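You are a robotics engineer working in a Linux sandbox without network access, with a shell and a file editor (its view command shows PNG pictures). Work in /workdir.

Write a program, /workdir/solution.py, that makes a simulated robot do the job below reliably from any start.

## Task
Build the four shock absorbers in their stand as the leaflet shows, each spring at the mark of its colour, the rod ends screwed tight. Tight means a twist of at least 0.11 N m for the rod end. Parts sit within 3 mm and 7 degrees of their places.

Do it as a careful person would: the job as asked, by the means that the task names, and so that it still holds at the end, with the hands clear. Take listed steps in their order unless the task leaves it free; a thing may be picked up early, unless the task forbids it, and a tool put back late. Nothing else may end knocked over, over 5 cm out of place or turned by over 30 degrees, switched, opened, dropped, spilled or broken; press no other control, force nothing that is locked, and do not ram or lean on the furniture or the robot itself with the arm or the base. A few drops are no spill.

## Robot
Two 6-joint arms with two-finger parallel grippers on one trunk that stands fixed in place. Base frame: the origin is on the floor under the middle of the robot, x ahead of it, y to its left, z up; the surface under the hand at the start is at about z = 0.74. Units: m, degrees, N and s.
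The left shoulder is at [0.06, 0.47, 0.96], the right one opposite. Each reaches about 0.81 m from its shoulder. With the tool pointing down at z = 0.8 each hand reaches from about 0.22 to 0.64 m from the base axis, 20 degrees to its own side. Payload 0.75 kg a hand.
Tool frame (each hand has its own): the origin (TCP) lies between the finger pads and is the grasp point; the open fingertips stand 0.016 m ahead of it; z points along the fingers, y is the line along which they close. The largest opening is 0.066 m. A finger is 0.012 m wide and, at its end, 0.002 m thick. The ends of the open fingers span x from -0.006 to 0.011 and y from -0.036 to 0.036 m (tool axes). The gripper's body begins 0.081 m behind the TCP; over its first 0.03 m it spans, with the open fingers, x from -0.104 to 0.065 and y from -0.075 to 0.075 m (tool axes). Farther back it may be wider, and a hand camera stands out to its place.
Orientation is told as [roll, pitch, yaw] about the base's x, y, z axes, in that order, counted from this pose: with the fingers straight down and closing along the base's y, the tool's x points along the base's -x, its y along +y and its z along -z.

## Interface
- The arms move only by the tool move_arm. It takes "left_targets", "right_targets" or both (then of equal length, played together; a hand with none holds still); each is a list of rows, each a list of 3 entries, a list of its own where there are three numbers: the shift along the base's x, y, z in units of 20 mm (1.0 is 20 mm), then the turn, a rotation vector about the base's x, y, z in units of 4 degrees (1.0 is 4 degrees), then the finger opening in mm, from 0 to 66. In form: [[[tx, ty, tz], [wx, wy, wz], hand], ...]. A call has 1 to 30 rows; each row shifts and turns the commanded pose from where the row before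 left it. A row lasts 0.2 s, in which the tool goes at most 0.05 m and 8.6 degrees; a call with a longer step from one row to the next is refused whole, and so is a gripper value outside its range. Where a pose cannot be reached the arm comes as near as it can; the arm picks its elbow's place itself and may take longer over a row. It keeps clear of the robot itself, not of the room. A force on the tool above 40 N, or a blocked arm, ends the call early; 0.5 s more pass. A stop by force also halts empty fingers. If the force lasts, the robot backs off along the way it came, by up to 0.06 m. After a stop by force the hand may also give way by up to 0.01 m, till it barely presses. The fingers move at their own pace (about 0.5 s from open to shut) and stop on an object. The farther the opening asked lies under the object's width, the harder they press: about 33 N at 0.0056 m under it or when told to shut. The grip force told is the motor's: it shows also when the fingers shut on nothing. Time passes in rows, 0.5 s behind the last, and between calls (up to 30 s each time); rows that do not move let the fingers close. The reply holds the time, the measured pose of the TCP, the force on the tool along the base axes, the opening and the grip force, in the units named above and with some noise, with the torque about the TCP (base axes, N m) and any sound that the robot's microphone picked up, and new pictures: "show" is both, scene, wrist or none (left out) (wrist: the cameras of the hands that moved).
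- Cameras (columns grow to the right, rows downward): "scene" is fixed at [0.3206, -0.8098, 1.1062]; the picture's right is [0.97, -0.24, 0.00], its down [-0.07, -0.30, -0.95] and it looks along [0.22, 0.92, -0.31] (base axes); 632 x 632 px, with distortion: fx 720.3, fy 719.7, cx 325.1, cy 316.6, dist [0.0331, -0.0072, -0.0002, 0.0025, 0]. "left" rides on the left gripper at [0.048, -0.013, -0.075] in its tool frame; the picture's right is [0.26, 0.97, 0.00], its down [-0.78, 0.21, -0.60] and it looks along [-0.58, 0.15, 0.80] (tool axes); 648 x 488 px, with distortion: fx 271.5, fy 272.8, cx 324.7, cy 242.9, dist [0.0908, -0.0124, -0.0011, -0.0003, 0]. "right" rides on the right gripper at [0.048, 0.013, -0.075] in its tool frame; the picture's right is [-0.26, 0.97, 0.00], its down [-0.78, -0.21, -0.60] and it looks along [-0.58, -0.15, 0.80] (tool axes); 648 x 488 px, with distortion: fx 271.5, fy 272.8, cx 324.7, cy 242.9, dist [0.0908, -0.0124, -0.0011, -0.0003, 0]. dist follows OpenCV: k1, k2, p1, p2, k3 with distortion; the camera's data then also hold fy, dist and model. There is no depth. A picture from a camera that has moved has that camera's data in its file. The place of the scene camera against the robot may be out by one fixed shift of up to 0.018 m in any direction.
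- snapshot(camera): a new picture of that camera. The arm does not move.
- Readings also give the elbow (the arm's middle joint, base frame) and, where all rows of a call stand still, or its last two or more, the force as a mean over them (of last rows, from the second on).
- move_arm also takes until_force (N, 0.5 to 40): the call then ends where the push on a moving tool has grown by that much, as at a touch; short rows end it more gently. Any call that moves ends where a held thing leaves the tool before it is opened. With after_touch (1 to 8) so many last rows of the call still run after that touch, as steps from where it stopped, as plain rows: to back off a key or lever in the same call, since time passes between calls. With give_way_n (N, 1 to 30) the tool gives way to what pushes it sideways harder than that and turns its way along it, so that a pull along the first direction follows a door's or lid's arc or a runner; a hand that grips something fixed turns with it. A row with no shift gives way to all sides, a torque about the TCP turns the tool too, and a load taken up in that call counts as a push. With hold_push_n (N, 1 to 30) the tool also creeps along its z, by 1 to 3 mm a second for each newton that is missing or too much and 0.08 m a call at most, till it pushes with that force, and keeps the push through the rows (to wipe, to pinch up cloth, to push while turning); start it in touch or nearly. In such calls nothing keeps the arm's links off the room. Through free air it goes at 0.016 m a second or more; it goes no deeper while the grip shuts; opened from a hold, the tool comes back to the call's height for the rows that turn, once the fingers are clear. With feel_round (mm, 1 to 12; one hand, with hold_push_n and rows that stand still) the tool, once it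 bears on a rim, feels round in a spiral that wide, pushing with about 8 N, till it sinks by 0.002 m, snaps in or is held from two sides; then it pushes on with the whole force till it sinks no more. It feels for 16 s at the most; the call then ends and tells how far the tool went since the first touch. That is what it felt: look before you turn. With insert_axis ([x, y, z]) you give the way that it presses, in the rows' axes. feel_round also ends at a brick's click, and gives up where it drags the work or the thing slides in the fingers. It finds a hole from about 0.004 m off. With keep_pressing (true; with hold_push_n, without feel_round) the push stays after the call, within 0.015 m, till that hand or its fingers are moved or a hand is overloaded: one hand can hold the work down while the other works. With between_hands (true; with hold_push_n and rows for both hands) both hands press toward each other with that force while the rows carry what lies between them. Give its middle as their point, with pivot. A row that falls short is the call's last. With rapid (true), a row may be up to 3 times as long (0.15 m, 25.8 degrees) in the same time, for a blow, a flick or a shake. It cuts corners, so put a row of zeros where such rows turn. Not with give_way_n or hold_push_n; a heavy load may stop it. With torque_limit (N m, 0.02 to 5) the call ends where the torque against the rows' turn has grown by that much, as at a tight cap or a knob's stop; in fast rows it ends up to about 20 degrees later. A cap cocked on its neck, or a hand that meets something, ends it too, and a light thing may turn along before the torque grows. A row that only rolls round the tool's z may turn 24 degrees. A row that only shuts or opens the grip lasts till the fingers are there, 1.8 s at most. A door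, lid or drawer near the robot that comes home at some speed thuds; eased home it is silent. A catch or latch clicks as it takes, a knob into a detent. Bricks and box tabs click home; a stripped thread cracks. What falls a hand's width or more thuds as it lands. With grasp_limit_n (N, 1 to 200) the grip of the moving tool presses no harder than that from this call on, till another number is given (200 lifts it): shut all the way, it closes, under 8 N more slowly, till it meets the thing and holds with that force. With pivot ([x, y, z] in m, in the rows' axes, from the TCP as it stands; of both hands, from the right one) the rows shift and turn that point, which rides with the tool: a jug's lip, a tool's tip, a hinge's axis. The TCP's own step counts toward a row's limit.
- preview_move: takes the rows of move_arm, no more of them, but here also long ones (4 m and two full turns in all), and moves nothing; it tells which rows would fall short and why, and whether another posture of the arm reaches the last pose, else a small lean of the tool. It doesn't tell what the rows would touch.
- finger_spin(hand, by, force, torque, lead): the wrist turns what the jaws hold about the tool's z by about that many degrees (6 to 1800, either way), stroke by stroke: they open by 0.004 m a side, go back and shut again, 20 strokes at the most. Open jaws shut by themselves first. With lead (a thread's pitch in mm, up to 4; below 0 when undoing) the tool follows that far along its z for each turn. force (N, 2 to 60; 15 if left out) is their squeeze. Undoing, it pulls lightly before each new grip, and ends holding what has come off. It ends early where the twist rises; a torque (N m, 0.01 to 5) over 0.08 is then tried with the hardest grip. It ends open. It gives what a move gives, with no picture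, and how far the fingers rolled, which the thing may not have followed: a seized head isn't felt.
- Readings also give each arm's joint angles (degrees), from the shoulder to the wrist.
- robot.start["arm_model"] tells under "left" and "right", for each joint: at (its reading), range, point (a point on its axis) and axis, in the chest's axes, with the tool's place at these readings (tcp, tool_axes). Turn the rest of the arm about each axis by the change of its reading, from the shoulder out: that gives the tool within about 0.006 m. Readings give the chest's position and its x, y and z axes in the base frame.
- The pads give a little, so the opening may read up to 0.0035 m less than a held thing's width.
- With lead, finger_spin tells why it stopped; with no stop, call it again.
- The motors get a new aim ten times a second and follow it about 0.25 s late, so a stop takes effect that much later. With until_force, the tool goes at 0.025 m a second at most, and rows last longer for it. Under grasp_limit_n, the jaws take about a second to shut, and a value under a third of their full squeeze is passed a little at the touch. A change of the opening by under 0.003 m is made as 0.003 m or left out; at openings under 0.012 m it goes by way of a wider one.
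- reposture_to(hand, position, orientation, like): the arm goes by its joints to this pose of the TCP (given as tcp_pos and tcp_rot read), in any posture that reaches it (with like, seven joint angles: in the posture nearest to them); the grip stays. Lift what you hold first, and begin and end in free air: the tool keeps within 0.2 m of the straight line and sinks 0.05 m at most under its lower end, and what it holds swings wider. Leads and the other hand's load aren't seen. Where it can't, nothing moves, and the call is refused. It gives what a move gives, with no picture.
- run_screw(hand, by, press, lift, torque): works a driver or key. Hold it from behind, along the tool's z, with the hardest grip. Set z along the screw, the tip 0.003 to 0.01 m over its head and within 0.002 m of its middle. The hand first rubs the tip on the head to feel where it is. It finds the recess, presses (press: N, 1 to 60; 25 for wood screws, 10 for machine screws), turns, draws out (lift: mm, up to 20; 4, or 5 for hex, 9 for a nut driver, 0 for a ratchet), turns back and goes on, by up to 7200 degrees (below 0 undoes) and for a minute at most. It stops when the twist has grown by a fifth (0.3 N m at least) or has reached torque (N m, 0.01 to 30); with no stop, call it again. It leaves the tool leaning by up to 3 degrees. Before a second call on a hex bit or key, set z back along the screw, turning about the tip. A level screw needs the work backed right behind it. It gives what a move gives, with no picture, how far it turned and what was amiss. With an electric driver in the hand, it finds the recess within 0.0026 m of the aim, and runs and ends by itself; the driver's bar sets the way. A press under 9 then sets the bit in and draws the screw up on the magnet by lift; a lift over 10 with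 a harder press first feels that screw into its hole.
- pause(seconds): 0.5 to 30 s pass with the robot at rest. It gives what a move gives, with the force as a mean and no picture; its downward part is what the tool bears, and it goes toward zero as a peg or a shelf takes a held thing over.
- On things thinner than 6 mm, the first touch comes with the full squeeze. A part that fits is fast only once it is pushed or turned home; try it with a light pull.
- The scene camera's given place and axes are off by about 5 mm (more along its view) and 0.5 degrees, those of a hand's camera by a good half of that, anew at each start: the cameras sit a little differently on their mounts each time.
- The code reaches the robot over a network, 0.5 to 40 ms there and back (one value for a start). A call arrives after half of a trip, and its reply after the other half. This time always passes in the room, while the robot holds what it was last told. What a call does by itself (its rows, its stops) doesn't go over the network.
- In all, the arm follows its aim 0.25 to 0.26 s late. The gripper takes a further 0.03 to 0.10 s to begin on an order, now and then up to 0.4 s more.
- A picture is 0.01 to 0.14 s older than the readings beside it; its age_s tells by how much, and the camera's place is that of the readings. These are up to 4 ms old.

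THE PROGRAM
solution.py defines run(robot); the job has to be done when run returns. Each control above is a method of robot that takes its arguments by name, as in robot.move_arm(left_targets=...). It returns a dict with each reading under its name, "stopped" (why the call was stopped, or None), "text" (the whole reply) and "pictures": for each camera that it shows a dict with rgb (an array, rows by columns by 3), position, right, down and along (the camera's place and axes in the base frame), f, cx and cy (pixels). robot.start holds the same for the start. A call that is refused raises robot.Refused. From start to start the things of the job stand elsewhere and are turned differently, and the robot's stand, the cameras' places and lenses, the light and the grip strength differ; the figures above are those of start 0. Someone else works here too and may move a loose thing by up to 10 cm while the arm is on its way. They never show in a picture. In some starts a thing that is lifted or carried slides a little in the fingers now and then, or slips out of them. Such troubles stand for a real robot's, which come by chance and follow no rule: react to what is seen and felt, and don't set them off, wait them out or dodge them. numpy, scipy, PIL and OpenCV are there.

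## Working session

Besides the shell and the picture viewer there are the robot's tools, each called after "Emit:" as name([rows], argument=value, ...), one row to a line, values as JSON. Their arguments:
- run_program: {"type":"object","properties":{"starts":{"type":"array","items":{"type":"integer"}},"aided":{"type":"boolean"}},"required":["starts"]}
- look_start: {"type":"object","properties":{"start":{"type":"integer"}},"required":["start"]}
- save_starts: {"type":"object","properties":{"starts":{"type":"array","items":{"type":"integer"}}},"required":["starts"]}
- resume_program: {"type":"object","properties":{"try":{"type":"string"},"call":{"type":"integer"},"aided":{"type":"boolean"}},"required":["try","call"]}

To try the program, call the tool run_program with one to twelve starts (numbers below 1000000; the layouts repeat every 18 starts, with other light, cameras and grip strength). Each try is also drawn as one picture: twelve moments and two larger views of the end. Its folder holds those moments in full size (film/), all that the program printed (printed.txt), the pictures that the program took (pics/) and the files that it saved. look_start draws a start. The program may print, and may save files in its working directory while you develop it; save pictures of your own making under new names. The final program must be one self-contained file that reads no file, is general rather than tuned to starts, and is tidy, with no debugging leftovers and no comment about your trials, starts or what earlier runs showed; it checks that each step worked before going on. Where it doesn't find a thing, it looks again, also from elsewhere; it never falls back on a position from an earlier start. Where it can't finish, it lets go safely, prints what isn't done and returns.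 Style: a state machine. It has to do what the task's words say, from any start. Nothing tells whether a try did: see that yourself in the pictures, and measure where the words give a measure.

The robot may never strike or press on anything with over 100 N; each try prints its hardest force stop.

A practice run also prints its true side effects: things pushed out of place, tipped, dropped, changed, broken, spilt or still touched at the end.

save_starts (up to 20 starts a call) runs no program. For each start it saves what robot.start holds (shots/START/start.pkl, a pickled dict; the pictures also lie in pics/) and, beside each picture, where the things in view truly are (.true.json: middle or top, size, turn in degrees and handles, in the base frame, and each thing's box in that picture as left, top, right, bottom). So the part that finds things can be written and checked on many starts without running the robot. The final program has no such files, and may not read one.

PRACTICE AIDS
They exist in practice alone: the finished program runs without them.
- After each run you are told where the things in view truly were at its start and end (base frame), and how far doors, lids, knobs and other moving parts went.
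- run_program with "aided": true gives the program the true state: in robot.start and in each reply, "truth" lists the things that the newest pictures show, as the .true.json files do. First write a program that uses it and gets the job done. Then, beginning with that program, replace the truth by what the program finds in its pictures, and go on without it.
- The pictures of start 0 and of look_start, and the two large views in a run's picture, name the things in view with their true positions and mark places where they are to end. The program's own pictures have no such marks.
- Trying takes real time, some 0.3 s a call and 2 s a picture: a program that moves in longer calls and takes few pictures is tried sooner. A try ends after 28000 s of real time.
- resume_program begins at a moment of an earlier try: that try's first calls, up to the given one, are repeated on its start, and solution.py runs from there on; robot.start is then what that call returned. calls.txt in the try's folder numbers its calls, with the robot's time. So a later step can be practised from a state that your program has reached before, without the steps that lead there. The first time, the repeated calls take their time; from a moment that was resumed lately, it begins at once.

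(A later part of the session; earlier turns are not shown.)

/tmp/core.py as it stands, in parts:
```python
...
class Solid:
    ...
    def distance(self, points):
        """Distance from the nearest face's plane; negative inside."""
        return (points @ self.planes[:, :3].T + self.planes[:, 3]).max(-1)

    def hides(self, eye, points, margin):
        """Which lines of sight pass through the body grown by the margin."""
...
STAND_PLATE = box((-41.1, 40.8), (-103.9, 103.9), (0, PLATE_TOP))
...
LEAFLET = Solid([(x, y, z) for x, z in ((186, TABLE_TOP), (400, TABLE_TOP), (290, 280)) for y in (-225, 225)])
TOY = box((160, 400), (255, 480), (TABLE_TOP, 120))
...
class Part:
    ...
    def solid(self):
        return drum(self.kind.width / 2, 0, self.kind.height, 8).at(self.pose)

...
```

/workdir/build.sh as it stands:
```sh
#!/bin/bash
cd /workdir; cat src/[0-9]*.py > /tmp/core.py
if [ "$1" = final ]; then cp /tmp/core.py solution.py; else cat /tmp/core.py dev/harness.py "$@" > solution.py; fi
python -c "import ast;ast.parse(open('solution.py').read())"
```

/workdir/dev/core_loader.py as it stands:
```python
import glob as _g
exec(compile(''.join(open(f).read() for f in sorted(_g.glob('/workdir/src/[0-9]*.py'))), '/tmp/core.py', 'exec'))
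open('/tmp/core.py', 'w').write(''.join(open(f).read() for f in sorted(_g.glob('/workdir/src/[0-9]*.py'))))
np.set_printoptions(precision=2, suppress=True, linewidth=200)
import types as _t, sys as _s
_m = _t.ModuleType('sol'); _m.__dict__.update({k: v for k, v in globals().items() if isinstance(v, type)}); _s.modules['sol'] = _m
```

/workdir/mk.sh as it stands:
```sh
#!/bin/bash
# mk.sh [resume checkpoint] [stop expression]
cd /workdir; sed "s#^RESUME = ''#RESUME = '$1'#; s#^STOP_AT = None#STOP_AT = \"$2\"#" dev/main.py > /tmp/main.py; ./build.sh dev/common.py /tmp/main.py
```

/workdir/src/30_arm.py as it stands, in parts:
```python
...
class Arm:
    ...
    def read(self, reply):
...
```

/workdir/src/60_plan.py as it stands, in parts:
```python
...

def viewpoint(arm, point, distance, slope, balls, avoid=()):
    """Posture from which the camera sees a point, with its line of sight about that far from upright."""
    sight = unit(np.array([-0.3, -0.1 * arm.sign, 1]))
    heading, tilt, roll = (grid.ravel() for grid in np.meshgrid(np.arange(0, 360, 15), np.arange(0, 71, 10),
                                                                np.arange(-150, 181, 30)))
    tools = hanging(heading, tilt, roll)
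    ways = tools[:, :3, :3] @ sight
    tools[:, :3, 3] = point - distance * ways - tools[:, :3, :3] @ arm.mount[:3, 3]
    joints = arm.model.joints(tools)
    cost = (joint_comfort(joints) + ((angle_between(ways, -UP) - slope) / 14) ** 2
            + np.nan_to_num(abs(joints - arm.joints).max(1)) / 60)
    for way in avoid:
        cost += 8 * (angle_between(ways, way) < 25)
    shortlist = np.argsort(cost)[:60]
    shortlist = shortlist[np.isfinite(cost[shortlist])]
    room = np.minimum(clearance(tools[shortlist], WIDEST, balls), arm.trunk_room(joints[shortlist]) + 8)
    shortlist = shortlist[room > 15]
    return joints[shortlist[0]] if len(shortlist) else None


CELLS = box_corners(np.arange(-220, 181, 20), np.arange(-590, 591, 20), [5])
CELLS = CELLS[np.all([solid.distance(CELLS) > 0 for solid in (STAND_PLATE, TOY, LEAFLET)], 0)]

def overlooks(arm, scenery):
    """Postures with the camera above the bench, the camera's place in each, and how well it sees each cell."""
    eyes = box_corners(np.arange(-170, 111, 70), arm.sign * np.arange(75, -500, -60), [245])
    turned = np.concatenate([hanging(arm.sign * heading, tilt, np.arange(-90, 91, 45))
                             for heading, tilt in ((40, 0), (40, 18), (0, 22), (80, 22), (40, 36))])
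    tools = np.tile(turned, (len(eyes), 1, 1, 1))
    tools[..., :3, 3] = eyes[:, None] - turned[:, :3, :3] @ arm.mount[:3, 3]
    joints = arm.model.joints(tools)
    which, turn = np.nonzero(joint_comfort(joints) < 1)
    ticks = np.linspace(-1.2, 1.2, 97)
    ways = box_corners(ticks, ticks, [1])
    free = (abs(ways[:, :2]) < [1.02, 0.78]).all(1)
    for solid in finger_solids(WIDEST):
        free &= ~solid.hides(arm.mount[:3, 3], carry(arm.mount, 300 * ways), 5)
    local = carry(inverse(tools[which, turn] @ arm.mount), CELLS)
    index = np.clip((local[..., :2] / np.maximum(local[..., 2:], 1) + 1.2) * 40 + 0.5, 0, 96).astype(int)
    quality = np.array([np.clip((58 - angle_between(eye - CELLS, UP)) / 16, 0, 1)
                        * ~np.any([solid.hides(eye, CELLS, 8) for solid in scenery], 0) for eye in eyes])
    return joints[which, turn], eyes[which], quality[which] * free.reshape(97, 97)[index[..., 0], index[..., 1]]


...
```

```bash
cd /workdir; cat src/70* src/75*
```

```text
# ---------------------------------------------------------------- finding parts

BOARD_GRID = box_corners(np.arange(-170, 131, 15), np.arange(-285, 286, 15), [0])
TABLE_GRID = np.stack(np.meshgrid(np.arange(*TABLE_X, 2.0), np.arange(*TABLE_Y, 2.0), [5.0]), -1)[:, :, 0]
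SCENERY = [STAND_PLATE, STAND_BLOCK, TOY, LEAFLET]
HALO = 4
SURE = 0.8


def ramp(values, low, high):
    return np.clip((values - low) / (high - low), 0, 1)


def standing_out(layer, size):
    """By how much the patches narrower than so many pixels exceed their surroundings."""
    return np.minimum(cv2.morphologyEx(layer, cv2.MORPH_TOPHAT, np.ones((int(size) | 1,) * 2, np.uint8)), layer + 0.13)


def board_colours(view):
    return sample(view.rgb, view.project(BOARD_GRID[view.shows(BOARD_GRID, SCENERY)]))


class Painting:
    """How strongly each pixel of a view shows each paint, and which pixels look at the open bench."""

    def __init__(self, view, wood, scenery):
        self.view = view
        height, width = view.rgb.shape[:2]
        pixels = np.stack(np.meshgrid(np.arange(1.5, width, 4), np.arange(1.5, height, 4)), -1)
        ground = view.on_level(pixels, TABLE_TOP)
        clear = (ground[:, 0] > TABLE_X[0]) & (ground[:, 0] < TABLE_X[1] + 40) & (abs(ground[:, 1]) < TABLE_Y[1])
        for solid in view.screens + list(scenery):
            clear[clear] = ~solid.hides(view.eye, ground[clear], 1.5)
        self.clear = np.float32(cv2.resize(np.float32(clear.reshape(pixels.shape[:2])), (width, height)) > 0.8)
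        levels = cv2.GaussianBlur(view.rgb, (0, 0), 0.7) / np.float32(wood) + np.float32([0.1, 0.12, 0.18])
        red, green, blue = np.moveaxis(np.log(levels), -1, 0) * self.clear
        scale = view.focal[0] / max(view.eye[2], 70)
        self.paints = {"blue": ramp(blue - red, 0.6, 0.95),
                       "red": ramp(standing_out(red - green, 40 * scale), 0.25, 0.65),
                       "yellow": ramp(standing_out(green - blue, 40 * scale), 0.2, 0.55),
                       "dark": ramp(standing_out(-red, 22 * scale), 0.4, 0.95) * ramp(blue - red, -0.15, 0.1)}
        self.paints["dark"] *= 1 - cv2.dilate(ramp(blue - red, 0.8, 1.1), np.ones((3, 3), np.uint8))

    def seeds(self):
        """Places on the bench where a paint gathers, with a rank that favours near and upright sight."""
        near = length(TABLE_GRID[:, 0, 1:2] - self.view.eye[1]) < 330
        grid = TABLE_GRID[near]
        pixels = self.view.project(grid)
        inside = np.float32(((pixels > 0) & (pixels < self.clear.shape[::-1])).all(-1))
        for paint, layer in self.paints.items():
            blur = 5 if paint in SPRING.paints else 3
            flat = cv2.GaussianBlur(sample(layer, pixels) * inside, (0, 0), blur)
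            for place in grid[(flat == cv2.dilate(flat, np.ones((4 * blur + 1,) * 2))) & (flat > 0.5 / blur)]:
                slope = angle_between(self.view.eye - place, UP)
                if slope < 60:
                    yield length(self.view.eye - place) * (1 + slope / 60), paint, place

    def match(self, part, poses, slide):
        """Slide a part's silhouettes over the picture; gives each one's likeness, share in sight and middle."""
        shape, eye = part.kind.shape, self.view.eye
        middle = carry(poses[0], shape.middle)
        distance, ahead = length(middle - eye), unit(middle - eye)
        right = unit(np.cross(ahead, self.view.pose[:3, 1]))
        axes = np.array([right, np.cross(ahead, right), ahead])
        half = int(shape.reach * 1.1) + HALO + 2
        ticks = np.arange(-half - slide, half + slide + 1.0)
        pixels = self.view.project(middle + axes[0] * ticks[:, None] + axes[1] * ticks[:, None, None])
        clear, paint = (cv2.remap(layer, np.float32(pixels), None, cv2.INTER_LINEAR)
                        for layer in (self.clear, self.paints[part.paint]))
        paint = shape.soften(paint)
        brush = cv2.getStructuringElement(cv2.MORPH_ELLIPSE, (2 * HALO + 1,) * 2)
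        results = []
        for pose in poses:
            turn, origin = axes @ pose[:3, :3], axes @ (pose[:3, 3] - eye)

            def cells(points):
                local = points @ turn.T + origin
                return local[:, :2] / local[:, 2:] * distance + half

            drawn = np.zeros((2 * half + 1,) * 2, np.float32)
            shape.draw(drawn, cells, -origin @ turn)
            drawn = shape.soften(drawn)
            common, own, other = (cv2.matchTemplate(image, pattern, cv2.TM_CCORR) for image, pattern in (
                (paint * clear, drawn), (clear, drawn ** 2), (paint ** 2 * clear, cv2.dilate(np.float32(drawn > 0.2), brush))))
            whole = (drawn ** 2).sum() + 1e-3
            gain = np.clip(common / (own + 1e-3), shape.faintest, 1)
            likeness = 2 * gain * common / (gain ** 2 * (own + 0.15 * (whole - own)) + other)
            row, column = np.unravel_index(np.argmax(likeness), likeness.shape)
            results.append((likeness[row, column], own[row, column] / whole,
                            middle + axes[0] * (column - slide) + axes[1] * (row - slide)))
        return [np.array(column) for column in zip(*results)]

    def guess(self, part, headings, place, slide):
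        """The heading and the pose at which a resting part fits best near a line of sight, and its likeness."""
        likeness, share, middles = self.match(part, [resting_pose(part, heading, self.view.eye, place)
                                                     for heading in headings], slide)
        best = np.argmax(likeness * (share > 0.5))
        return likeness[best] * (share[best] > 0.5), part.at(resting_pose(part, headings[best], self.view.eye, middles[best]))


def resting_pose(part, heading, eye, through):
    """Pose of a part at rest whose middle lies on the line of sight through a point."""
    def placed(pose):
        middle = carry(pose, part.kind.shape.middle)
        place = eye + (through - eye) * (middle[2] - eye[2]) / min(through[2] - eye[2], -1)
        return shift(*(place - middle)) @ pose, place

    pose, place = placed(rz(heading) @ part.rest.pose)
    if ground_at(place) < 0:
        return placed(raised(pose, TABLE_TOP))[0]
    if part.kind is DAMPER and RACK.distance(place * [1, 1, 0] + [35, 0, 5]) < 0 and pose[0, 2] > 0.9:
        return placed(raised(rz(heading) @ ry(90), RACK_HEIGHT))[0]
    return pose


def agreement(part, paintings):
    """The heading that the nearest views agree on, its likeness there, and those views, the clearest first."""
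    middle, headings = part.middle, part.rest.headings
    around = middle + ring_points(0.5 * part.kind.shape.reach, 0, 8)
    ranks = [length(middle - other.view.eye) / (other.view.shows(around).mean() + 1e-6) ** 2 for other in paintings]
    nearest = [paintings[index] for index in np.argsort(ranks)[:3] if ranks[index] < 600]
    if not nearest:
        return 0.0, 0, []
    poses = [resting_pose(part, heading, middle + 100 * UP, middle) for heading in headings]
    likeness, share, _ = (np.array(column) for column in zip(*(other.match(part, poses, 5) for other in nearest)))
    weight = share ** 3 * likeness ** 2 + 1e-6
    mean = (weight * likeness).sum(0) / (weight.sum(0) + 0.02)
    best = np.argmax(mean)
    return mean[best], headings[best], [nearest[index] for index in np.argsort(-weight[:, best]) if share[index, best] > 0.6]


def fit_part(view, part, doubt, roll, starts, radii, others=()):
    """The best of the edge fits that begin at the given changes of a part's pose.

    The doubt is that of a nudge; roll is the doubt about the part's own axis.
    """
    centre, colour = shift(*part.kind.shape.middle), EDGE_COLOURS[part.paint]
    along = np.outer(part.pose[:3, 2], part.pose[:3, 2])
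    spread = np.diag(np.square(doubt, dtype=float))
    roll = 0.02 if part.kind in (COLLAR, CUP) else roll
    spread[3:, 3:] = (np.eye(3) - along) @ spread[3:, 3:] @ (np.eye(3) - along) + along * roll ** 2

    def visible(pose):
        pose = pose @ inverse(centre)
        outline = part.kind.shape.outline(carry(inverse(pose), view.eye), colour).at(pose)
        behind = view.eye + (outline.points - view.eye) * 1.6
        return outline[view.shows(behind, margin=0.7) & view.shows(outline.points, others)]

    fits = [fit_outline(view, visible, Fit(part.pose @ centre @ start, spread), radii, swell=0.5) for start in starts]
    fit = max(fits, key=Fit.merit)
    fit.pose = fit.pose @ inverse(centre)
    return fit


def fit_resting(view, part):
    """Sharpen the pose of a part that lies on the bench."""
    kind = part.kind
    near_edge = ground_at(part.middle, 16) != ground_at(part.middle, -5)
    lean = 10 if near_edge else 1.0 if part.rest.standing else 3
    roll = 30 if kind in (SPRING, DAMPER) else 12 if part.rest.standing else lean
    starts = {SPRING: rz(np.arange(0, 360, 60)), DAMPER: rx(np.arange(-12, 13, 6))}.get(kind, [np.eye(4)])
    scale = 270 / length(part.middle - view.eye)
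    return fit_part(view, part, [4, 4, 3 if near_edge else 0.5, lean, lean, 10], roll, starts,
                    np.maximum(np.array([3, 2, 1.5, 1, 0.8]) * scale, 2))


def track(painting, part):
    """Look for a resting part where it was last seen; None if it is not there."""
    view, middle = painting.view, part.middle
    likeness, share, middles = painting.match(part, [part.pose], 8)
    way = middles[0] - view.eye
    step = view.eye + way * (middle[2] - view.eye[2]) / min(way[2], -1) - middle
    fit = max((fit_resting(view, part.at(shift(*move) @ part.pose)) for move in (step, np.zeros(3))), key=Fit.merit)
    found = part.at(fit.pose) if likeness[0] > 0.7 and share[0] > 0.3 and fit.share > 0.42 else None
    if fit.share < 0.62 and part.kind is not DAMPER:
        sureness, other = identify(painting, part.paint, middle, [painting], [part.kind])
        if sureness > SURE and (found is None or fit_resting(view, other).merit() > 1.5 * fit.merit()):
            return other
    return found


HELD_DOUBT = (2.5, 0.3, 2.5, 1, 8, 1)
SLIPS = [twist((x, 0, z, 0, turn, 0)) for turn in (0, 15, -15, 32, -32)
         for x, z in ((0, 0), (5, 0), (-5, 0), (0, 6), (0, -6))]


def clamped(pose, contact):
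    """A part's pose in the tool frame once the jaws have centred it and set its axis along their pads."""
    axis = pose[:3, 2]
    turn = np.degrees(np.cross(axis, unit(axis * [1, 0, 1])))
    held = nudged(pose @ shift(0, 0, contact), np.r_[0, 0, 0, turn])
    held[1, 3] = 0
    return held @ shift(0, 0, -contact)


def fit_held(view, mount, part):
    """Measure a part's pose in the tool frame, also where it has slid or swung between the pads."""
    own = copy.copy(view)
    own.move_to(mount)
    starts = rz(np.arange(0, 360, 60)) if part.kind is SPRING else [np.eye(4)]

    def attempt(pose, starts):
        return fit_part(own, part.at(pose), HELD_DOUBT, 30 if part.kind is SPRING else 3, starts, (9, 6, 4, 2.5, 2))

    fit = attempt(part.pose, starts)
    if fit.share < 0.6:
        pivot = shift(*PAD_POINT)
        slid = max((attempt(pivot @ slip @ inverse(pivot) @ part.pose, starts[::3]) for slip in SLIPS), key=Fit.merit)
        if slid.merit() > 1.3 * fit.merit():
            fit = attempt(slid.pose, starts)
    return fit


def overlap(balls, others):
    """How deep two sets of balls reach into each other."""
    return (balls[:, None, 3] + others[:, 3] - length(balls[:, None, :3] - others[:, :3])).max(initial=-np.inf)


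def covers(part, eye, place):
    way = unit(place - eye)
    return (length(np.cross(part.balls[:, :3] - eye, way)) < part.balls[:, 3] + 5).any()


def identify(painting, paint, place, paintings, kinds=KINDS):
    """The part that best explains a patch of paint in all the views, and how sure that is."""
    guesses = [painting.guess(Part(kind, paint, None, rest), rest.headings, place, 22 if kind is SPRING else 12)
               for kind in kinds if paint in kind.paints for rest in kind.rests]
    least = max(0.6, max(likeness for likeness, _ in guesses) - 0.15)
    rated = [(*agreement(part, paintings), part) for likeness, part in guesses if likeness > least]
    least = max([0.7] + [entry[0] - 0.08 for entry in rated])
    best = (0.0, None)
    for likeness, heading, clearest, part in rated:
        if likeness < least or not clearest:
            continue
        parts = [other.guess(part, [heading], part.middle, 5)[1] for other in clearest[:2]]
        if part.kind is SPRING:
            sureness, part = likeness, parts[0]
        else:
            fits = [fit_resting(other.view, part) for other, part in zip(clearest, parts)]
            sureness = (likeness + min(sum(fit.found for fit in fits) / (0.85 * sum(fit.sought for fit in fits) + 5), 1.1)) / 2
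            part = part.at(max(fits, key=Fit.merit).pose)
        sureness -= 0.02 * part.kind.rests.index(part.rest)
        if sureness > best[0]:
            best = (sureness, part)
            part.sureness = sureness
    return best


def find_parts(paintings, known=()):
    """All parts beyond the known ones that the views show, the surest first."""
    found = []
    seeds = sorted(((*seed, painting) for painting in paintings for seed in painting.seeds()), key=lambda seed: seed[0])
    for _, paint, place, painting in seeds:
        parts = list(known) + [part for _, part in found]
        if any(covers(part, painting.view.eye, place) for part in parts
               if paint == part.paint or (paint == "dark" and part.kind in (DAMPER, CUP))):
            continue
        if paint == "dark" and RACK.hides(painting.view.eye, place[None], 4)[0]:
            continue
        sureness, part = identify(painting, paint, place, paintings)
        if sureness > SURE - 0.1:
            rivals = [entry for entry in found if overlap(part.balls, entry[1].balls) > 7]
            if all(sureness > entry[0] for entry in rivals) and all(overlap(part.balls, other.balls) < 7 for other in known):
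                found = [entry for entry in found if entry not in rivals] + [(sureness, part)]
    return [part for _, part in sorted(found, key=lambda entry: -entry[0])]



# ---------------------------------------------------------------- screwing

EYE_HEIGHT = 18.0
EYE_IN_TOOL = (0.0, 0.0, 12.5)
THREAD_PITCH, THREAD_ANGLE = 0.7, 2150.0
FREE_ANGLE, MOST_ANGLE = 1650.0, 3300.0
FORK, LIGHT_PINCH, FIRM_PINCH = 21.0, 4.5, 2.5
WRIST_STIFFNESS = 0.18
TIGHT = 0.21


def screwing_posture(arm, eye):
    """The least tilt at which an arm gets its last joint's axis through a rod end's eye, and that posture."""
    toward = eye - arm.model.shoulder
    for tilt in np.arange(0, 17):
        tool = shift(*eye) @ hanging(np.degrees(np.arctan2(toward[1], toward[0])), tilt) @ shift(*-np.array(EYE_IN_TOOL))
        joints = arm.model.joints(np.array([tool, raised(tool, 12)]))
        if (joints[:, 2] > (34 if tilt < 8 else 27)).all():
            return tilt, arm.model.joints(tool @ rz(-arm.sign * joints[0, 5]))
    return np.inf, None


def fork_angle(arm, posture, hole):
    """The last joint's angle at which the jaws close on the flats of an eye whose hole points the given way."""
    angles = np.arange(-90.0, 90)
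    tools = arm.model.tool(np.c_[np.tile(posture[:5], (len(angles), 1)), angles])
    return angles[np.argmax(abs(unit(tools[:, :2, 1]) @ hole[:2]))]


class Screwing:
    """Turns a rod end down in half turns of the last joint, and feels its twist by that joint's lag."""

    def __init__(self, arm, posture, turned):
        self.arm, self.posture, self.turned = arm, posture, turned
        self.free_lags = [0.6]

    @property
    def angle(self):
        return self.arm.sign * self.arm.command[5]

    @property
    def lag(self):
        return self.angle - self.arm.sign * self.arm.joints[5]

    @property
    def twist(self):
        return WRIST_STIFFNESS * (self.lag - np.median(self.free_lags))

    def turn(self, degrees):
        self.arm.roll(degrees, rest=2)
        self.turned += degrees

    def pinch(self, opening):
        """Shut on the eye; says whether the jaws lie on its flats."""
        self.arm.grip(opening, 200)
        return opening + 0.5 < self.arm.opening < 8.8

    def return_stroke(self):
        """Let go, follow the thread down, steer against the arm's creep, and roll back."""
        arm = self.arm
        arm.grip(FORK)
        sunk = THREAD_PITCH * min(self.turned, THREAD_ANGLE) / 360
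        error = arm.model.joints(raised(arm.model.tool(self.posture), -sunk)) - arm.joints
        arm.play(np.array([arm.command, arm.command + np.r_[np.clip(0.7 * error[:5], -0.4, 0.4), 0]]), 0)
        arm.roll(-180)

    def stroke(self):
        """Turn on to the end of the half turn; says whether the rod end has come tight."""
        if self.turned + 90 - self.angle < FREE_ANGLE:
            self.turn(90 - self.angle)
            if self.twist < 0.1:
                self.free_lags.append(self.lag)
            return False
        firm = 0
        while self.angle < (150 if self.twist > 0.06 else 89):
            self.turn(4 if self.twist > 0.06 else 15)
            firm = firm + 1 if self.twist > TIGHT - 0.06 else 0
            if firm > 1 and self.twist > TIGHT:
                return True
        return False
```

```bash
cd /workdir; cat src/80*
```

```text
# ---------------------------------------------------------------- the job

STAND_GUESS = (465.0, 35.0, BOARD_HEIGHT)
CALIBRATION_VIEWS = ((30, 10, 0, 270), (65, 35, -30, 230), (10, 40, 30, 200), (40, 25, 60, 220), (45, 20, -70, 200))
STACK_TOPS = (0, 68, 68, 100, 107, 133)
FIT_OFFSETS = np.vstack([np.zeros(3), ring_points(2.0, 0, 6)[[0, 3, 1, 4, 2, 5]], carry(rz(30), ring_points(3.5, 0, 6))])
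NEARBY = 150.0
PATIENCE = 8


class State(enum.Enum):
    CALIBRATE = enum.auto()
    SURVEY = enum.auto()
    CHOOSE = enum.auto()
    APPROACH = enum.auto()
    PICK = enum.auto()
    CARRY = enum.auto()
    SET_DOWN = enum.auto()
    FIT = enum.auto()
    CHECK = enum.auto()
    SCREW = enum.auto()
    RECOVER = enum.auto()
    FINISH = enum.auto()
    DONE = enum.auto()


class Builder:
    """The state machine. Each state is the method of its name, and returns the next state."""

    def __init__(self, robot):
        self.robot = robot
        self.arms = [Arm(robot, name, shift(*-np.array(STAND_GUESS))) for name in ("left", "right")]
        self.loose = []
        self.stacks = {slot: [] for slot in SLOTS}
        self.turned = dict.fromkeys(SLOTS, 0.0)
        self.tight = set()
        self.abandoned = {}
        self.setbacks = collections.Counter()
        self.regrasps = collections.Counter()
        self.slot = SLOTS[0]
        self.move = self.held = self.focus = None
        self.tidied = []

    # ------------------------------------------------------------ what is known

    @property
    def built(self):
        return [part for stack in self.stacks.values() for part in stack]

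    @property
    def open_slots(self):
        return [slot for slot in SLOTS if slot not in self.tight and slot not in self.abandoned]

    @property
    def task(self):
        return self.slot, len(self.stacks[self.slot])

    @property
    def stack_solids(self):
        return [drum(13, 0, STACK_TOPS[len(stack)]).at(shift(0, slot, 0)) for slot, stack in self.stacks.items() if stack]

    def obstacles(self, but=None):
        return np.vstack([FIXED_BALLS] + [part.balls for part in self.loose + self.built if part is not but])

    def lacking(self, parts):
        """How many parts of each kind and paint the job still needs beyond these."""
        needed = [(kind, paint_for(kind, slot)) for slot in self.open_slots for kind in KINDS[len(self.stacks[slot]):]]
        return collections.Counter(needed) - collections.Counter((part.kind, part.paint) for part in parts)

    def setback(self, reason):
        """Count a failed step; a shock absorber that fails too often at one step is left as it is."""
        self.setbacks[self.task] += 1
        if self.setbacks[self.task] > PATIENCE:
            self.abandoned[self.slot] = reason

    # ------------------------------------------------------------ moving and looking

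    def travel(self, arm, goal, **options):
        """Take an arm to a posture, with the other one parked out of its way."""
        for other in self.arms:
            if other is not arm and goal is not PARKED and abs(other.joints - PARKED).max() > 5:
                self.travel(other, PARKED)
        self.arm = arm
        load = self.held.balls if self.held else NO_BALLS
        up, down = climb(arm, arm.joints, load), climb(arm, goal, load)[::-1]
        if length(gap(arm.tool, arm.model.tool(goal))) < 25:
            up, down = up[:1], down[-1:]
        over = route(arm, up[-1], down[0], self.obstacles(), load)
        if over is None:
            raise Blocked("no clear way")
        legs = [arm.paced(path, pace) for path, pace in ((up, 0.6), (over, 1), (down, 0.6)) if len(path) > 1]
        arm.follow(np.vstack(legs), **options)

    def look(self, arm):
        """The hand camera's view, with the camera's pose taken from the stand where that shows."""
        view = arm.view()
        others = self.stack_solids + ([self.held.solid.at(arm.tool)] if self.held else [])
        sight_stand(arm, view, Fit(np.eye(4), [2.5, 2.5, 2.5, 0.8, 0.8, 0.8]), (6, 4, 2.5, 2), others)
        return view

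    def look_from(self, arm, posture):
        self.travel(arm, posture, rest=2, picture=True)
        return self.look(arm)

    def paint(self, arm, view):
        return Painting(view, arm.wood, SCENERY + self.stack_solids)

    def measure_held(self, view):
        """Bring the held part's pose in the hand up to date; says whether it is still there."""
        if self.arm.opening < max(self.held.kind.width - 8, 3):
            return False
        fit = fit_held(view, self.arm.mount, self.held)
        if fit.share > 0.4:
            self.held = self.held.at(fit.pose)
        return True

    def release(self):
        """Open the fingers and rise clear of the part."""
        arm, width = self.arm, self.held.kind.width
        arm.relax()
        roomy = clearance(arm.tool, width + 16, self.obstacles(), tip_allowance=AMPLE) > 2
        arm.grip(width + (16 if roomy else RELEASE_GAP))
        self.held = None
        arm.slide(raised(arm.tool, self.move.stop.rises[-1] + 8), 8, rest=1, picture=True)

    def press_down(self, level):
        """Lower the held part in small steps till it bears or its foot is under the level; gives the foot's height."""
        arm, behind = self.arm, 0.0
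        while True:
            height = carry(arm.tool, self.held.pose[:3, 3])[2]
            if behind > 4 or height < level:
                return height
            step = 5.0 if height - level > 12 and behind < 2 else 2.5
            behind = 0.9 * behind + step - arm.sink(step)

    def lose_part(self, place):
        self.held, self.focus = None, place
        self.setback("the part was lost")
        return State.SURVEY

    # ------------------------------------------------------------ states

    def calibrate(self):
        """Find the stand, and view it from several sides to learn each arm's errors."""
        for arm in self.arms:
            self.arm = arm
            arm.find_mount(arm.view())
            arm.reposture(PARKED)
        for arm in self.arms:
            colours = []
            for heading, tilt, roll, distance in CALIBRATION_VIEWS * 2:
                tool = hanging(arm.sign * heading, tilt, arm.sign * roll)
                tool[:3, 3] = -tool[:3, :3] @ (arm.mount[:3, 3] + distance * unit(np.array([-0.25, -0.1 * arm.sign, 1])))
                self.travel(arm, arm.model.joints(tool), rest=2, picture=True)
                view = arm.view()
                guess = Fit(np.eye(4), [8, 8, 8, 3, 3, 3]) if colours else Fit(
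                    search_labels(view, 110, np.arange(-9, 10, 3))[1], [8, 8, 20, 6, 6, 3])
                if sight_stand(arm, view, guess, (10, 8, 6, 4, 2.5, 2)):
                    colours.append(board_colours(view))
                if len(colours) == len(CALIBRATION_VIEWS):
                    break
            if len(colours) < 3:
                self.abandoned = dict.fromkeys(SLOTS, "the stand was not found")
                return State.FINISH
            arm.wood = np.median(np.vstack(colours), 0)
        return State.SURVEY

    def survey(self):
        """Look over the bench, first round the focus and then ever wider, till no part is lacking."""
        if self.focus is None:
            first = (CELLS[:, 1] > -440) & (CELLS[:, 1] < 340)
            self.loose = []
        else:
            first = length((CELLS - self.focus)[:, :2]) < NEARBY
            self.loose = [part for part in self.loose if length((part.middle - self.focus)[:2]) > NEARBY - 50]
        paintings, found, used, seen = [], [], set(), np.zeros(len(CELLS))
        for wanted, least in ((2 * first, 10), (1.5 + 1.5 * first, 8), (3.0 + first, 4)):
            for arm in self.arms:
                arm.asked = WIDEST
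            views, more = plan_views(self.arms, wanted - seen, least, self.obstacles(), SCENERY + self.stack_solids, used)
            seen += more
            paintings += [self.paint(arm, self.look_from(arm, posture)) for arm, posture in views]
            found = find_parts(paintings, self.loose + self.built)
            if not self.lacking(self.loose + [part for part in found if part.sureness > SURE]):
                break
        for part in found:
            if self.lacking(self.loose)[part.kind, part.paint]:
                self.loose.append(part)
        self.focus = None
        return State.CHOOSE

    def choose(self):
        """Take the leaflet's next step: each kind of part goes on all four before the next kind."""
        if not self.open_slots:
            return State.FINISH
        self.slot = min(self.open_slots, key=lambda slot: len(self.stacks[slot]) % len(KINDS))
        if len(self.stacks[self.slot]) == len(KINDS):
            return State.SCREW
        kind = KINDS[len(self.stacks[self.slot])]
        parts = [part for part in self.loose if part.kind is kind and part.paint == paint_for(kind, self.slot)]
        if not parts:
            self.setbacks[self.task] += PATIENCE // 2
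            self.setback(f"no {kind.name} was found")
            return State.CHOOSE if self.slot in self.abandoned else State.SURVEY
        self.move = self.rescue() or next_move(self.arms, parts, self.slot, self.obstacles,
                                               REGRASP * (1 + self.regrasps[self.task]))
        if np.isfinite(self.move.cost):
            return State.APPROACH
        self.move = self.unblock(parts)
        if self.move:
            return State.APPROACH
        self.focus = parts[0].middle
        self.setbacks[self.task] += 2
        self.setback(f"the {kind.name} could not be reached")
        return State.SURVEY

    def rescue(self):
        """A move for a part that the growing stacks would put out of reach, if there is one."""
        for part in self.loose:
            if any(length(part.middle - place) < 10 for place in self.tidied):
                continue
            self.tidied.append(part.middle)
            stage = KINDS.index(part.kind)
            later = np.vstack([FIXED_BALLS] + [other.balls for other in self.loose if KINDS.index(other.kind) > stage]
                              + [balls_at(shift(0, slot, kind.seat), kind.balls) for kind in KINDS[:stage + 1] for slot in SLOTS])
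            ease = ease_of_taking(self.arms, part, later)
            if ease > 6 and ease > ease_of_taking(self.arms, part, self.obstacles(part)) + 4:
                move = move_aside(self.arms, part, self.obstacles)
                if np.isfinite(move.cost):
                    return move
        return None

    def unblock(self, parts):
        """A move that takes away a loose part which keeps the hand from one of these parts."""
        for part in parts:
            for other in sorted(self.loose, key=lambda other: length(other.middle - part.middle))[1:6]:
                rest = np.vstack([FIXED_BALLS] + [one.balls for one in self.loose + self.built if one not in (part, other)])
                if ease_of_taking(self.arms, part, rest) < ease_of_taking(self.arms, part, self.obstacles(part)) - 1:
                    move = move_aside(self.arms, other, self.obstacles, np.r_[part.middle, 70])
                    if np.isfinite(move.cost):
                        self.setback("parts were in the way")
                        return move
        return None

    def approach(self):
        """Hover over the part, and aim the grasp by where the hand's camera sees it now."""
        for _ in range(3):
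            move = self.move
            arm, part = move.arm, move.part
            arm.asked = move.opening
            view = self.look_from(arm, arm.model.joints(raised(move.grasp, HOVER)))
            seen = track(self.paint(arm, view), part)
            if seen is None:
                self.focus = part.middle
                self.setback(f"the {part.kind.name} was not where it had been seen")
                return State.SURVEY
            self.loose[self.loose.index(part)] = seen
            self.move = best_move([arm], seen, move.stops, self.obstacles(seen), keep=move.grasp)
            if not np.isfinite(self.move.cost):
                self.setback(f"the {part.kind.name} could not be reached")
                return State.CHOOSE
            change = gap(move.grasp, self.move.grasp)
            if length(change[:3]) < 15 and length(change[3:]) < 17:
                return State.PICK
        self.setback(f"the {part.kind.name} could not be reached")
        return State.CHOOSE

    def pick(self):
        move, arm = self.move, self.arm
        part = move.part
        arm.asked = move.opening
        top = (part.balls @ [0, 0, 1, 1]).max()
        arm.descend(move.grasp, np.clip(top + 3 - carry(move.grasp, PAD)[:, 2].min(), 10, HOVER - 5))
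        arm.grip(0, part.kind.squeeze)
        self.loose.remove(part)
        pose = inverse(arm.tool) @ move.grasp @ inverse(move.hold)
        self.held = Part(part.kind, part.paint, clamped(pose, part.rest.contact))
        arm.slide(raised(arm.tool, HOVER), 8, rest=1, picture=True)
        return State.CARRY if self.measure_held(self.look(arm)) else self.lose_part(part.middle)

    def carry(self):
        """Take the held part above its stop, which is chosen anew by how the part lies in the hand."""
        arm, move = self.arm, self.move
        for _ in range(3):
            hold = inverse(self.held.pose)
            costs, choices = best_stops(arm, self.held.kind, hold[None], move.stops, self.obstacles(), move.goal @ move.hold)
            if not np.isfinite(costs[0]):
                move.stops = bench_stops(self.held.kind.rests, free_spots(self.obstacles(), BETWEEN_ARMS, 6), 0.0)
                continue
            move.hold, (move.stop, move.goal) = hold, choices[0]
            start = arm.tool[:3, 3]
            view = self.look_from(arm, arm.model.joints(raised(move.goal @ hold, move.stop.rises[-1])))
            if not self.measure_held(view):
                return self.lose_part((start + arm.tool[:3, 3]) / 2)
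            change = gap(inverse(hold), self.held.pose)
            if length(change[:3]) < 5 and angle_between(hold[2, :3], self.held.pose[:3, 2]) < 6:
                return State.SET_DOWN if move.stop.rest else State.FIT
        raise Blocked("the held part can't be brought to its place")

    def aim(self):
        """The tool's pose that puts the held part at the goal, as near as can be to the pose planned."""
        move = self.move
        tools = move.goal @ rz(np.arange(-180, 180) if self.held.kind is not DAMPER else [0]) @ inverse(self.held.pose)
        return tools[np.argmin(length(gap(move.goal @ move.hold, tools)[:, 3:]))]

    def set_down(self):
        arm, move, held = self.arm, self.move, self.held
        tool = self.aim()
        arm.slide(raised(tool, 10), 12)
        arm.land(raised(tool, 8), held.pose[:3, 3], 1.0)
        self.press_down(move.goal[2, 3] - 1.5)
        place = (arm.tool @ held.pose)[:3, 3]
        pose = tool @ held.pose
        self.release()
        self.loose.append(Part(held.kind, held.paint, shift(*(place - pose[:3, 3])[:2], 0) @ pose, move.stop.rest))
        self.regrasps[self.task] += 1
        return State.CHOOSE

    def fit(self):
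        """Lower the held part onto its damper or into its slot; where it bears too early, lift it and try beside."""
        arm, kind = self.arm, self.held.kind
        for offset in FIT_OFFSETS:
            tool = shift(*offset) @ self.aim()
            above = raised(tool, kind.entry + 4 - kind.seat)
            arm.slide(raised(above, 2), 8)
            arm.land(above, self.held.pose[:3, 3])
            height = self.press_down(kind.seat - (2 if kind is ROD_END else 0))
            if height < kind.seat + min((kind.entry - kind.seat) / 2, 3):
                self.stacks[self.slot].append(self.held.at(self.aim() @ self.held.pose))
                self.release()
                return State.CHECK
            arm.slide(raised(arm.tool, kind.entry + 6 - height), 4, rest=1, picture=True)
            if not self.measure_held(self.look(arm)):
                return self.lose_part(arm.tool[:3, 3])
        raise Blocked(f"the {kind.name} would not go on")

    def check(self):
        self.look(self.arm)
        return State.CHOOSE

    def screw(self):
        slot = self.slot
        rod_end = self.stacks[slot][-1]
        eye = np.array([0, slot, ROD_END.seat + EYE_HEIGHT])
        arm = min(self.arms, key=lambda arm: screwing_posture(arm, eye)[0])
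        arm.asked = FORK
        for back in (45, 25):
            posture = screwing_posture(arm, eye)[1]
            forked = np.r_[posture[:5], fork_angle(arm, posture, rod_end.pose[:3, 0])]
            self.look_from(arm, arm.model.joints(arm.model.tool(forked) @ shift(0, 0, -back)))
        posture = screwing_posture(arm, eye)[1]
        forked = np.r_[posture[:5], fork_angle(arm, posture, rod_end.pose[:3, 0])]
        arm.descend(arm.model.tool(forked), 10, EYE_IN_TOOL)
        screwing = Screwing(arm, posture, self.turned[slot])
        while screwing.turned < MOST_ANGLE:
            if not screwing.pinch(LIGHT_PINCH if screwing.turned + 180 < FREE_ANGLE else FIRM_PINCH):
                break
            if screwing.stroke():
                self.tight.add(slot)
                break
            screwing.return_stroke()
        self.turned[slot] = screwing.turned
        arm.grip(FORK)
        arm.slide(arm.tool @ shift(0, 0, -35), 8, rest=1, picture=True)
        self.look(arm)
        if slot not in self.tight:
            self.setback("the rod end did not come tight")
        return State.CHOOSE

    def recover(self):
        """After a move was cut short: rise, and have the robot take a posture that is known exactly."""
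        arm = self.arm
        if self.held and arm.opening < max(self.held.kind.width - 8, 3):
            self.held, self.focus = None, arm.tool[:3, 3]
        up = arm.straight(raised(arm.tool, max(150 - arm.tool[2, 3], 10)))
        up = up[np.logical_and.accumulate(np.isfinite(up).all(1))]
        if len(up) > 1:
            arm.follow(arm.paced(up, 0.3), gain=0)
        self.travel(arm, PARKED, gain=0)
        arm.reposture(PARKED)
        if self.held:
            return State.CARRY
        return State.CHOOSE if self.focus is None else State.SURVEY

    def finish(self):
        for arm in self.arms:
            self.travel(arm, PARKED)
        for number, slot in enumerate(SLOTS, 1):
            if slot not in self.tight:
                print(f"Shock absorber {number} is not finished: {self.abandoned.get(slot)}.")
        return State.DONE

    def step(self, state):
        try:
            return getattr(self, state.name.lower())()
        except (Blocked, self.robot.Refused) as trouble:
            self.setback(str(trouble))
            if sum(self.setbacks.values()) > 5 * PATIENCE:
                return State.DONE
            return State.RECOVER


def run(robot):
    builder, state = Builder(robot), State.CALIBRATE
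    while state is not State.DONE:
        state = builder.step(state)
```

```bash
cd /workdir; cat dev/harness.py dev/common.py dev/main.py dev/logs.py; ls dev runs | head -150
```

```text
# ================= development harness (not part of the final program)
import pickle, sys, types, zlib, os, time, traceback
np.set_printoptions(precision=2, suppress=True, linewidth=200)
def _register():
    m = types.ModuleType('sol'); sys.modules['sol'] = m
    for k, v in list(globals().items()):
        if isinstance(v, (type, types.FunctionType)) and getattr(v, '__module__', '') in (globals().get('__name__', 'builtins'), 'sol', 'builtins') and k[0] != '_':
            try: v.__module__ = 'sol'
            except TypeError: continue
            setattr(m, k, v)
def _slim(rep):
    o = {k: v for k, v in rep.items() if k != 'pictures'}
    o['pictures'] = {h: dict({k: v for k, v in p.items() if k != 'rgb'}, crc=zlib.crc32(np.ascontiguousarray(p['rgb']).tobytes())) for h, p in (rep.get('pictures') or {}).items()}
    return o
class Spy:
    def __init__(s, robot):
        s._r = robot; s.start = robot.start; s.Refused = robot.Refused; s.n = 0; s.last = robot.start; s.f = open('log.pkl', 'wb'); s.truth = robot.start.get('truth')
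        s.note('call', name='start', args={}, rep=_slim(robot.start))
    def note(s, kind, **d):
        pickle.dump(dict(d, kind=kind, n=s.n), s.f); s.f.flush()
    def __getattr__(s, name):
        if name.startswith('__'): raise AttributeError(name)
        def f(**k):
            rep = getattr(s._r, name)(**k); s.n += 1
            if 'clock' in rep: s.last = rep
            if rep.get('truth') is not None: s.truth = rep['truth']
            s.note('call', name=name, args=k, rep=_slim(rep)); return rep
        return f
class _P(pickle.Pickler):
    def persistent_id(s, o):
        if isinstance(o, Spy): return 'robot'
        if isinstance(o, dict) and 'pictures' in o and 'stopped' in o: return 'reply'
        if isinstance(o, View): return 'view'
        if isinstance(o, Kind): return 'kind:' + o.name
        if isinstance(o, State): return 'state:' + o.name
        if isinstance(o, Rest): return [ 'rest:%d:%d' % (i, k.rests.index(o)) for i, k in enumerate(KINDS) if o in k.rests][0]
def checkpoint(spy, state, tag=''):
    os.makedirs('ck', exist_ok=True)
    with open('ck/%04d.pkl' % spy.n, 'wb') as f: _P(f).dump(state)
def restore(spy, path):
    class U(pickle.Unpickler):
        def persistent_load(s, i):
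            if i.startswith('kind:'): return [k for k in globals().values() if isinstance(k, Kind) and k.name == i[5:]][0]
            if i.startswith('state:'): return State[i[6:]]
            if i.startswith('rest:'): return KINDS[int(i.split(':')[1])].rests[int(i.split(':')[2])]
            return {'robot': spy, 'reply': spy.start if spy else None, 'view': None}[i]
    if spy: spy.n = int(os.path.basename(path)[:4])
    return U(open(path, 'rb')).load()
_view = Arm.view
def _logged_view(arm, picture=None):
    v = _view(arm, picture); pic = picture or arm.reply['pictures'][arm.name]
    arm.robot.note('view', tag=TAG[0], hand=arm.name, pose=v.pose, tool=arm.tool, joints=arm.joints, mount=arm.mount, opening=arm.opening, crc=zlib.crc32(np.ascontiguousarray(pic['rgb']).tobytes()), truth=arm.reply.get('truth'))
    return v
Arm.view = _logged_view
TAG = ['']
NAMES = {'shock damper': DAMPER, 'preload collar': COLLAR, 'coil spring': SPRING, 'spring cup': CUP, 'rod end': ROD_END}
def stand_of(truth):
    d = min([t['centre'] for t in truth if 'damper' in t['name']], key=lambda c: c[1]); return np.array([d[0] * 1000 - 2.6, d[1] * 1000 - 135, 749])
def true_part(S, t):
    k = NAMES[t['name']]; c = np.array(t['centre']) * 1000 - S
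    T = shift(*c) @ rz(t['yaw'] + 90) @ (ry(t['tilt']) if t['tilt'] > 30 else np.eye(4)) @ shift(0, 0, -k.height / 2)
    if t['tilt'] < 30: T[2, 3] = t['foot_top_z'][0] * 1000 - S[2]
    return Part(k, k.paints[0], T)
def plain(p): return (p.kind.name, p.paint, p.pose, p.kind.rests.index(p.rest) if p.rest in p.kind.rests else None)
RESUME = ''
STOP_AT = None
B_ = [None]; TR = [None]
def tr(*a):
    TR[0].write(' '.join(str(x) for x in a) + '\n'); TR[0].flush()
def wrap(owner, name, after):
    get = (lambda: owner[name]) if isinstance(owner, dict) else (lambda: getattr(owner, name)); f = get()
    def g(*a, **k):
        r = f(*a, **k)
        try: after(r, *a, **k)
        except Exception: tr('logerr', traceback.format_exc()[-200:])
        return r
    if isinstance(owner, dict): owner[name] = g
    else: setattr(owner, name, g)
def tilt_of(T): return angle_between(T[:3, 2], -UP)
def true_near(kind, point):
    spy = B_[0].robot; S = getattr(B_[0], 'S', None)
    if S is None or not spy.truth: return ''
    L = [(np.array(t['centre']) * 1000 - S, t) for t in spy.truth if NAMES.get(t['name']) is kind]
    if not L: return ''
    c, t = min(L, key=lambda a: length(a[0] - point))
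    return 'true %s t%s y%s' % ((c - point).round(1), t['tilt'], t['yaw']) if length(c - point) < 25 else ''
def centre(p): return carry(p.pose, (0, 0, p.kind.height / 2))
def _track(r, painting, part):
    B_[0].robot.note('track', part=plain(part), seen=r and plain(r))
    tr('  track', None if r is None else '%s a%.0f rest%d' % ((centre(r) - centre(part)).round(1), angle_between(r.pose[:3, 2], part.pose[:3, 2]), r.kind.rests.index(r.rest)), true_near(part.kind, centre(r or part)))
def _held(r, view, mount, part):
    a = B_[0].arm; B_[0].robot.note('held', part=plain(part), fit=r.pose); w = part.at(a.tool @ r.pose); d = centre(part.at(r.pose)) - centre(part)
    tr('  held w%.1f share %.2f/%d d%s pitch %.1f' % (a.opening, r.share, r.sought, d.round(1), gap(part.pose, r.pose)[4] if part.kind is not SPRING else np.degrees(np.cross(part.pose[:3, 2], r.pose[:3, 2])[1])), 'tilt %.1f' % w.tilt, true_near(part.kind, centre(w)))
_ss = sight_stand
def sight_stand(arm, view, *a):
    p = view.pose.copy(); T = arm.tool; ok = _ss(arm, view, *a)
    if TAG[0] not in ('SURVEY',): tr('  sight', ok and (carry(view.pose @ inverse(arm.mount), PAD_POINT) - carry(T, PAD_POINT)).round(1))
    if ok: arm.robot.note('sighted', pose=view.pose, tool=arm.tool)
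    return ok
SINKS = []
def _sink(r, arm, depth, *a, **k): SINKS.append('%.1f/%.1f' % (r, depth))
def _press(r, B, level):
    f = carry(B.arm.tool, B.held.pose[:3, 3]); tr('  press', ' '.join(s.split('/')[0] if s.endswith('/5.0') else s.replace('/2.5', "'") for s in SINKS), 'foot', (f - [0, B.slot * (B.move.stop.rest is None), 0]).round(1)); SINKS.clear()
def _land(r, arm, goal, point=(0, 0, 0), *a, **k):
    SINKS.clear(); e = carry(arm.tool, point) - carry(goal, point)
    if not r or length(e) > 1.5: tr('  land', r, e.round(1))
def _descend(r, arm, goal, rise, point=PAD_POINT): tr('  descend', ' '.join(SINKS), (carry(arm.tool, point) - carry(goal, point)).round(1)); SINKS.clear()
def _setback(r, B, reason): tr('  SETBACK', reason); NOTES.append('%s:%s' % (TAG[0], reason[:50]))
LAGS = []
def _turn(r, s, d): LAGS.append('%.1f' % s.lag)
def _stroke(r, s):
    a = s.arm; e = carry(a.tool, EYE_IN_TOOL) - carry(a.model.tool(s.posture), EYE_IN_TOOL)
    tr('  stroke %d' % s.turned, ' '.join(LAGS), 'w%.1f f%.0f' % (a.opening, a.reply[a.name + '_gripper_force']), e.round(1), r, true_near(ROD_END, np.array([0, B_[0].slot, 119])), true_near(DAMPER, np.array([0, B_[0].slot, 62]))); LAGS.clear()
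def _pinch(r, s, o):
    if not r: tr('  pinch failed', s.arm.opening)
def _found(r, P, known=()): tr('  found in %d views:' % len(P), ' '.join('%s%s%.2f' % (p.kind.name[:2], p.middle.round().astype(int)[:2], p.sureness) for p in r))
NOTES = []
def run(robot):
    _register(); spy = Spy(robot); TR[0] = open('trace.txt', 'w'); G = globals()
    wrap(G, 'track', _track); wrap(G, 'fit_held', _held); wrap(G, 'find_parts', _found); wrap(Arm, 'sink', _sink); wrap(Arm, 'land', _land); wrap(Arm, 'descend', _descend)
    wrap(Builder, 'press_down', _press); wrap(Builder, 'setback', _setback); wrap(Screwing, 'turn', _turn); wrap(Screwing, 'stroke', _stroke); wrap(Screwing, 'pinch', _pinch)
    if RESUME: B, state = restore(spy, RESUME)
    else:
        B, state = Builder(spy), State.CALIBRATE
        B.S = stand_of(spy.start['truth']) if spy.start.get('truth') else None
    B_[0] = B; spy.note('stand', S=B.S); cpu = time.process_time()
    try:
        while state is not State.DONE:
            TAG[0] = state.name; checkpoint(spy, (B, state)); line = '%s n%d t%.0f' % (state.name, spy.n, spy.last['clock'])
            if state is State.APPROACH:
                m = B.move; T = m.goal @ m.hold
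                line = '\n' + line + ' %s %s slot %d cost %.1f at %s t%.0f pick %.0f%s put %.0f%s%s' % (m.arm.name, m.part.kind.name, B.slot, m.cost, m.part.middle.round(), m.part.tilt, tilt_of(m.grasp), 'ua'[int(m.grasp[2, 0] > 0)], tilt_of(T), 'ua'[int(T[2, 0] > 0)], ' -> %s' % m.goal[:3, 3].round() if m.stop.rest else '')
            if state is State.CHECK: p = B.stacks[B.slot][-1]; line += ' ' + true_near(p.kind, centre(p)); spy.note('check', slot=B.slot, part=plain(p))
            tr(line)
            if STOP_AT and eval(STOP_AT): break
            state = B.step(state)
    except Exception: print(traceback.format_exc()[-450:]); tr(traceback.format_exc())
    print('t%.0f cpu%.0f' % (spy.last['clock'], time.process_time() - cpu), [len(s) for s in B.stacks.values()], 'tight', len(B.tight), '; '.join(NOTES)[:400])
import glob, pickle, zlib, json, os, sys
import numpy as np
from PIL import Image
exec(open('/workdir/dev/core_loader.py').read())
def records(run):
    f = open(run + '/log.pkl', 'rb'); o = []
    while True:
        try: o.append(pickle.load(f))
        except Exception: return o
_idx = {}
def picture(run, crc):
    if run not in _idx:
        c = run + '/crc.json'
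        if not os.path.exists(c):
            json.dump({zlib.crc32(np.array(Image.open(p).convert('RGB')).tobytes()): p for p in glob.glob(run + '/pics/*.png')}, open(c, 'w'))
        _idx[run] = json.load(open(c))
    p = _idx[run][str(crc)]; d = json.load(open(p[:-3] + 'json')); d['rgb'] = np.array(Image.open(p).convert('RGB')); return d
def view_of(run, r):
    return View(picture(run, r['crc']), r['pose'], [s.at(r['pose'] @ inverse(r['mount'])) for s in finger_solids(r['opening'])])
def views(run, word=''):
    return [r for r in records(run) if r['kind'] == 'view' and word in r['tag']]
def sheet(ims, cols, name='/tmp/a.png'):
    h = max(i.shape[0] for i in ims); w = max(i.shape[1] for i in ims); ims = [np.pad(i, ((0, h - i.shape[0]), (0, w - i.shape[1]), (0, 0))) for i in ims]
    ims += [ims[0] * 0] * (-len(ims) % cols)
    Image.fromarray(np.vstack([np.hstack(ims[i:i + cols]) for i in range(0, len(ims), cols)]).astype('u1')).save(name)
def bright(rgb, g=0.7): return (255 * (np.clip(rgb, 0, 255) / 255.) ** g).astype('u1')
def label(im, t):
    im = np.ascontiguousarray(im); cv2.putText(im, t, (3, 14), 0, .5, (0, 255, 0), 1); return im
def crop(v, P, half, size=400, pts=None, g=0.7):
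    """upright perspective crop around a world point, half width in mm"""
    P = np.array(P, float); f = unit(P - v.eye); a = unit(np.cross(f, UP)); b = np.cross(f, a); t = np.linspace(-half, half, size)
    uv = v.project(P + a * t[None, :, None] + b * t[:, None, None]).astype('f4')
    im = bright(cv2.remap(v.rgb, uv[..., 0], uv[..., 1], cv2.INTER_CUBIC), g)
    for Q, col in pts or []:
        if not len(Q): continue
        d = np.atleast_2d(Q) - v.eye; d = d / (d @ f)[:, None] * length(P - v.eye)
        for x, y in zip(d @ a, d @ b): cv2.circle(im, (int(round((x + half) / 2 / half * (size - 1) * 16)), int(round((y + half) / 2 / half * (size - 1) * 16))), 14, col, -1, cv2.LINE_AA, 4)
    return im
def flat(v, T, half, z0, z1, res=0.1, g=0.7, grid=5):
    """picture laid on the plane through a part's axis that faces the camera"""
    e = carry(inverse(T), v.eye); a = unit(np.array([-e[1], e[0], 0])); u = np.arange(-half, half, res); w = np.arange(z1, z0, -res)
    uv = v.project(carry(T, (a * u[None, :, None] + UP * w[:, None, None]).reshape(-1, 3))).reshape(len(w), len(u), 2).astype('f4')
    im = bright(cv2.remap(v.rgb, uv[..., 0], uv[..., 1], cv2.INTER_CUBIC), g)
    for k in range(int(np.ceil(z0 / grid)) * grid, int(z1), grid):
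        y = int(round((z1 - k) / res)); im[y - 1:y, ::4] = (0, 255, 0); cv2.putText(im, str(k), (0, y - 2), 0, .4, (0, 255, 0))
    for k in range(-int(half // grid) * grid, int(half), grid): im[::4, int(round((k + half) / res))] = (0, 255, 0)
    return im
dev:
an2.py
an3.py
an4.py
an5.py
an6.py
an7.py
cam.py
common.py
core_loader.py
crops.py
e1.py
e2.py
e3.py
e4.py
e5.py
e_all.py
e_hover.py
e_plan.py
e_survey.py
fingerfit.pkl
fingerfit.py
harness.py
kin.py
lag.py
lib0.py
logs.py
main.py
p1.py
p2.py
p3.py
p4.py
p5.py
p6.py
p7.py
p8.py
probe.py
rodlib.py
standfit.pkl
standfit.py

runs:
002_start0
003_start0
003_start3
004_start0
004_start10
004_start3
004_start6
005_start10
006_start10
007_start0
008_start2
009_start2
010_start0
010_start2
010_start3
011_start2
012_start2
013_start0
013_start2
014_start0
015_start0
015_start2
016_start0
016_start2
017_start2
018_start2
019_start2
020_start2
021_start2
022_start2
023_start2
024_start2
025_start2
026_start2
027_start2
028_start2
029_start2
030_start2
031_start2
032_start6
033_start108
033_start109
033_start110
033_start111
033_start112
033_start113
033_start114
033_start115
033_start116
034_start117
034_start118
034_start119
034_start120
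034_start121
034_start122
034_start123
034_start124
034_start125
```

```bash
cd /workdir; python - <<'E'
import re
p='src/60_plan.py'; s=open(p).read()
s=s.replace("[solid.distance(CELLS) > 0 for solid in (STAND_PLATE, TOY, LEAFLET)]","[solid.distance(CELLS) > 8 for solid in (STAND_PLATE, TOY, LEAFLET)]")
s=s.replace("solid.hides(eye, CELLS, 8)","solid.hides(eye, CELLS, 5)")
i=s.index("def viewpoint"); j=s.index("CELLS = box_corners")
open('dev/viewpoint_old.py','w').write(s[i:j])
s=s[:i]+s[j:]
open(p,'w').write(s)
E
./mk.sh
```

```text
(no output)
```

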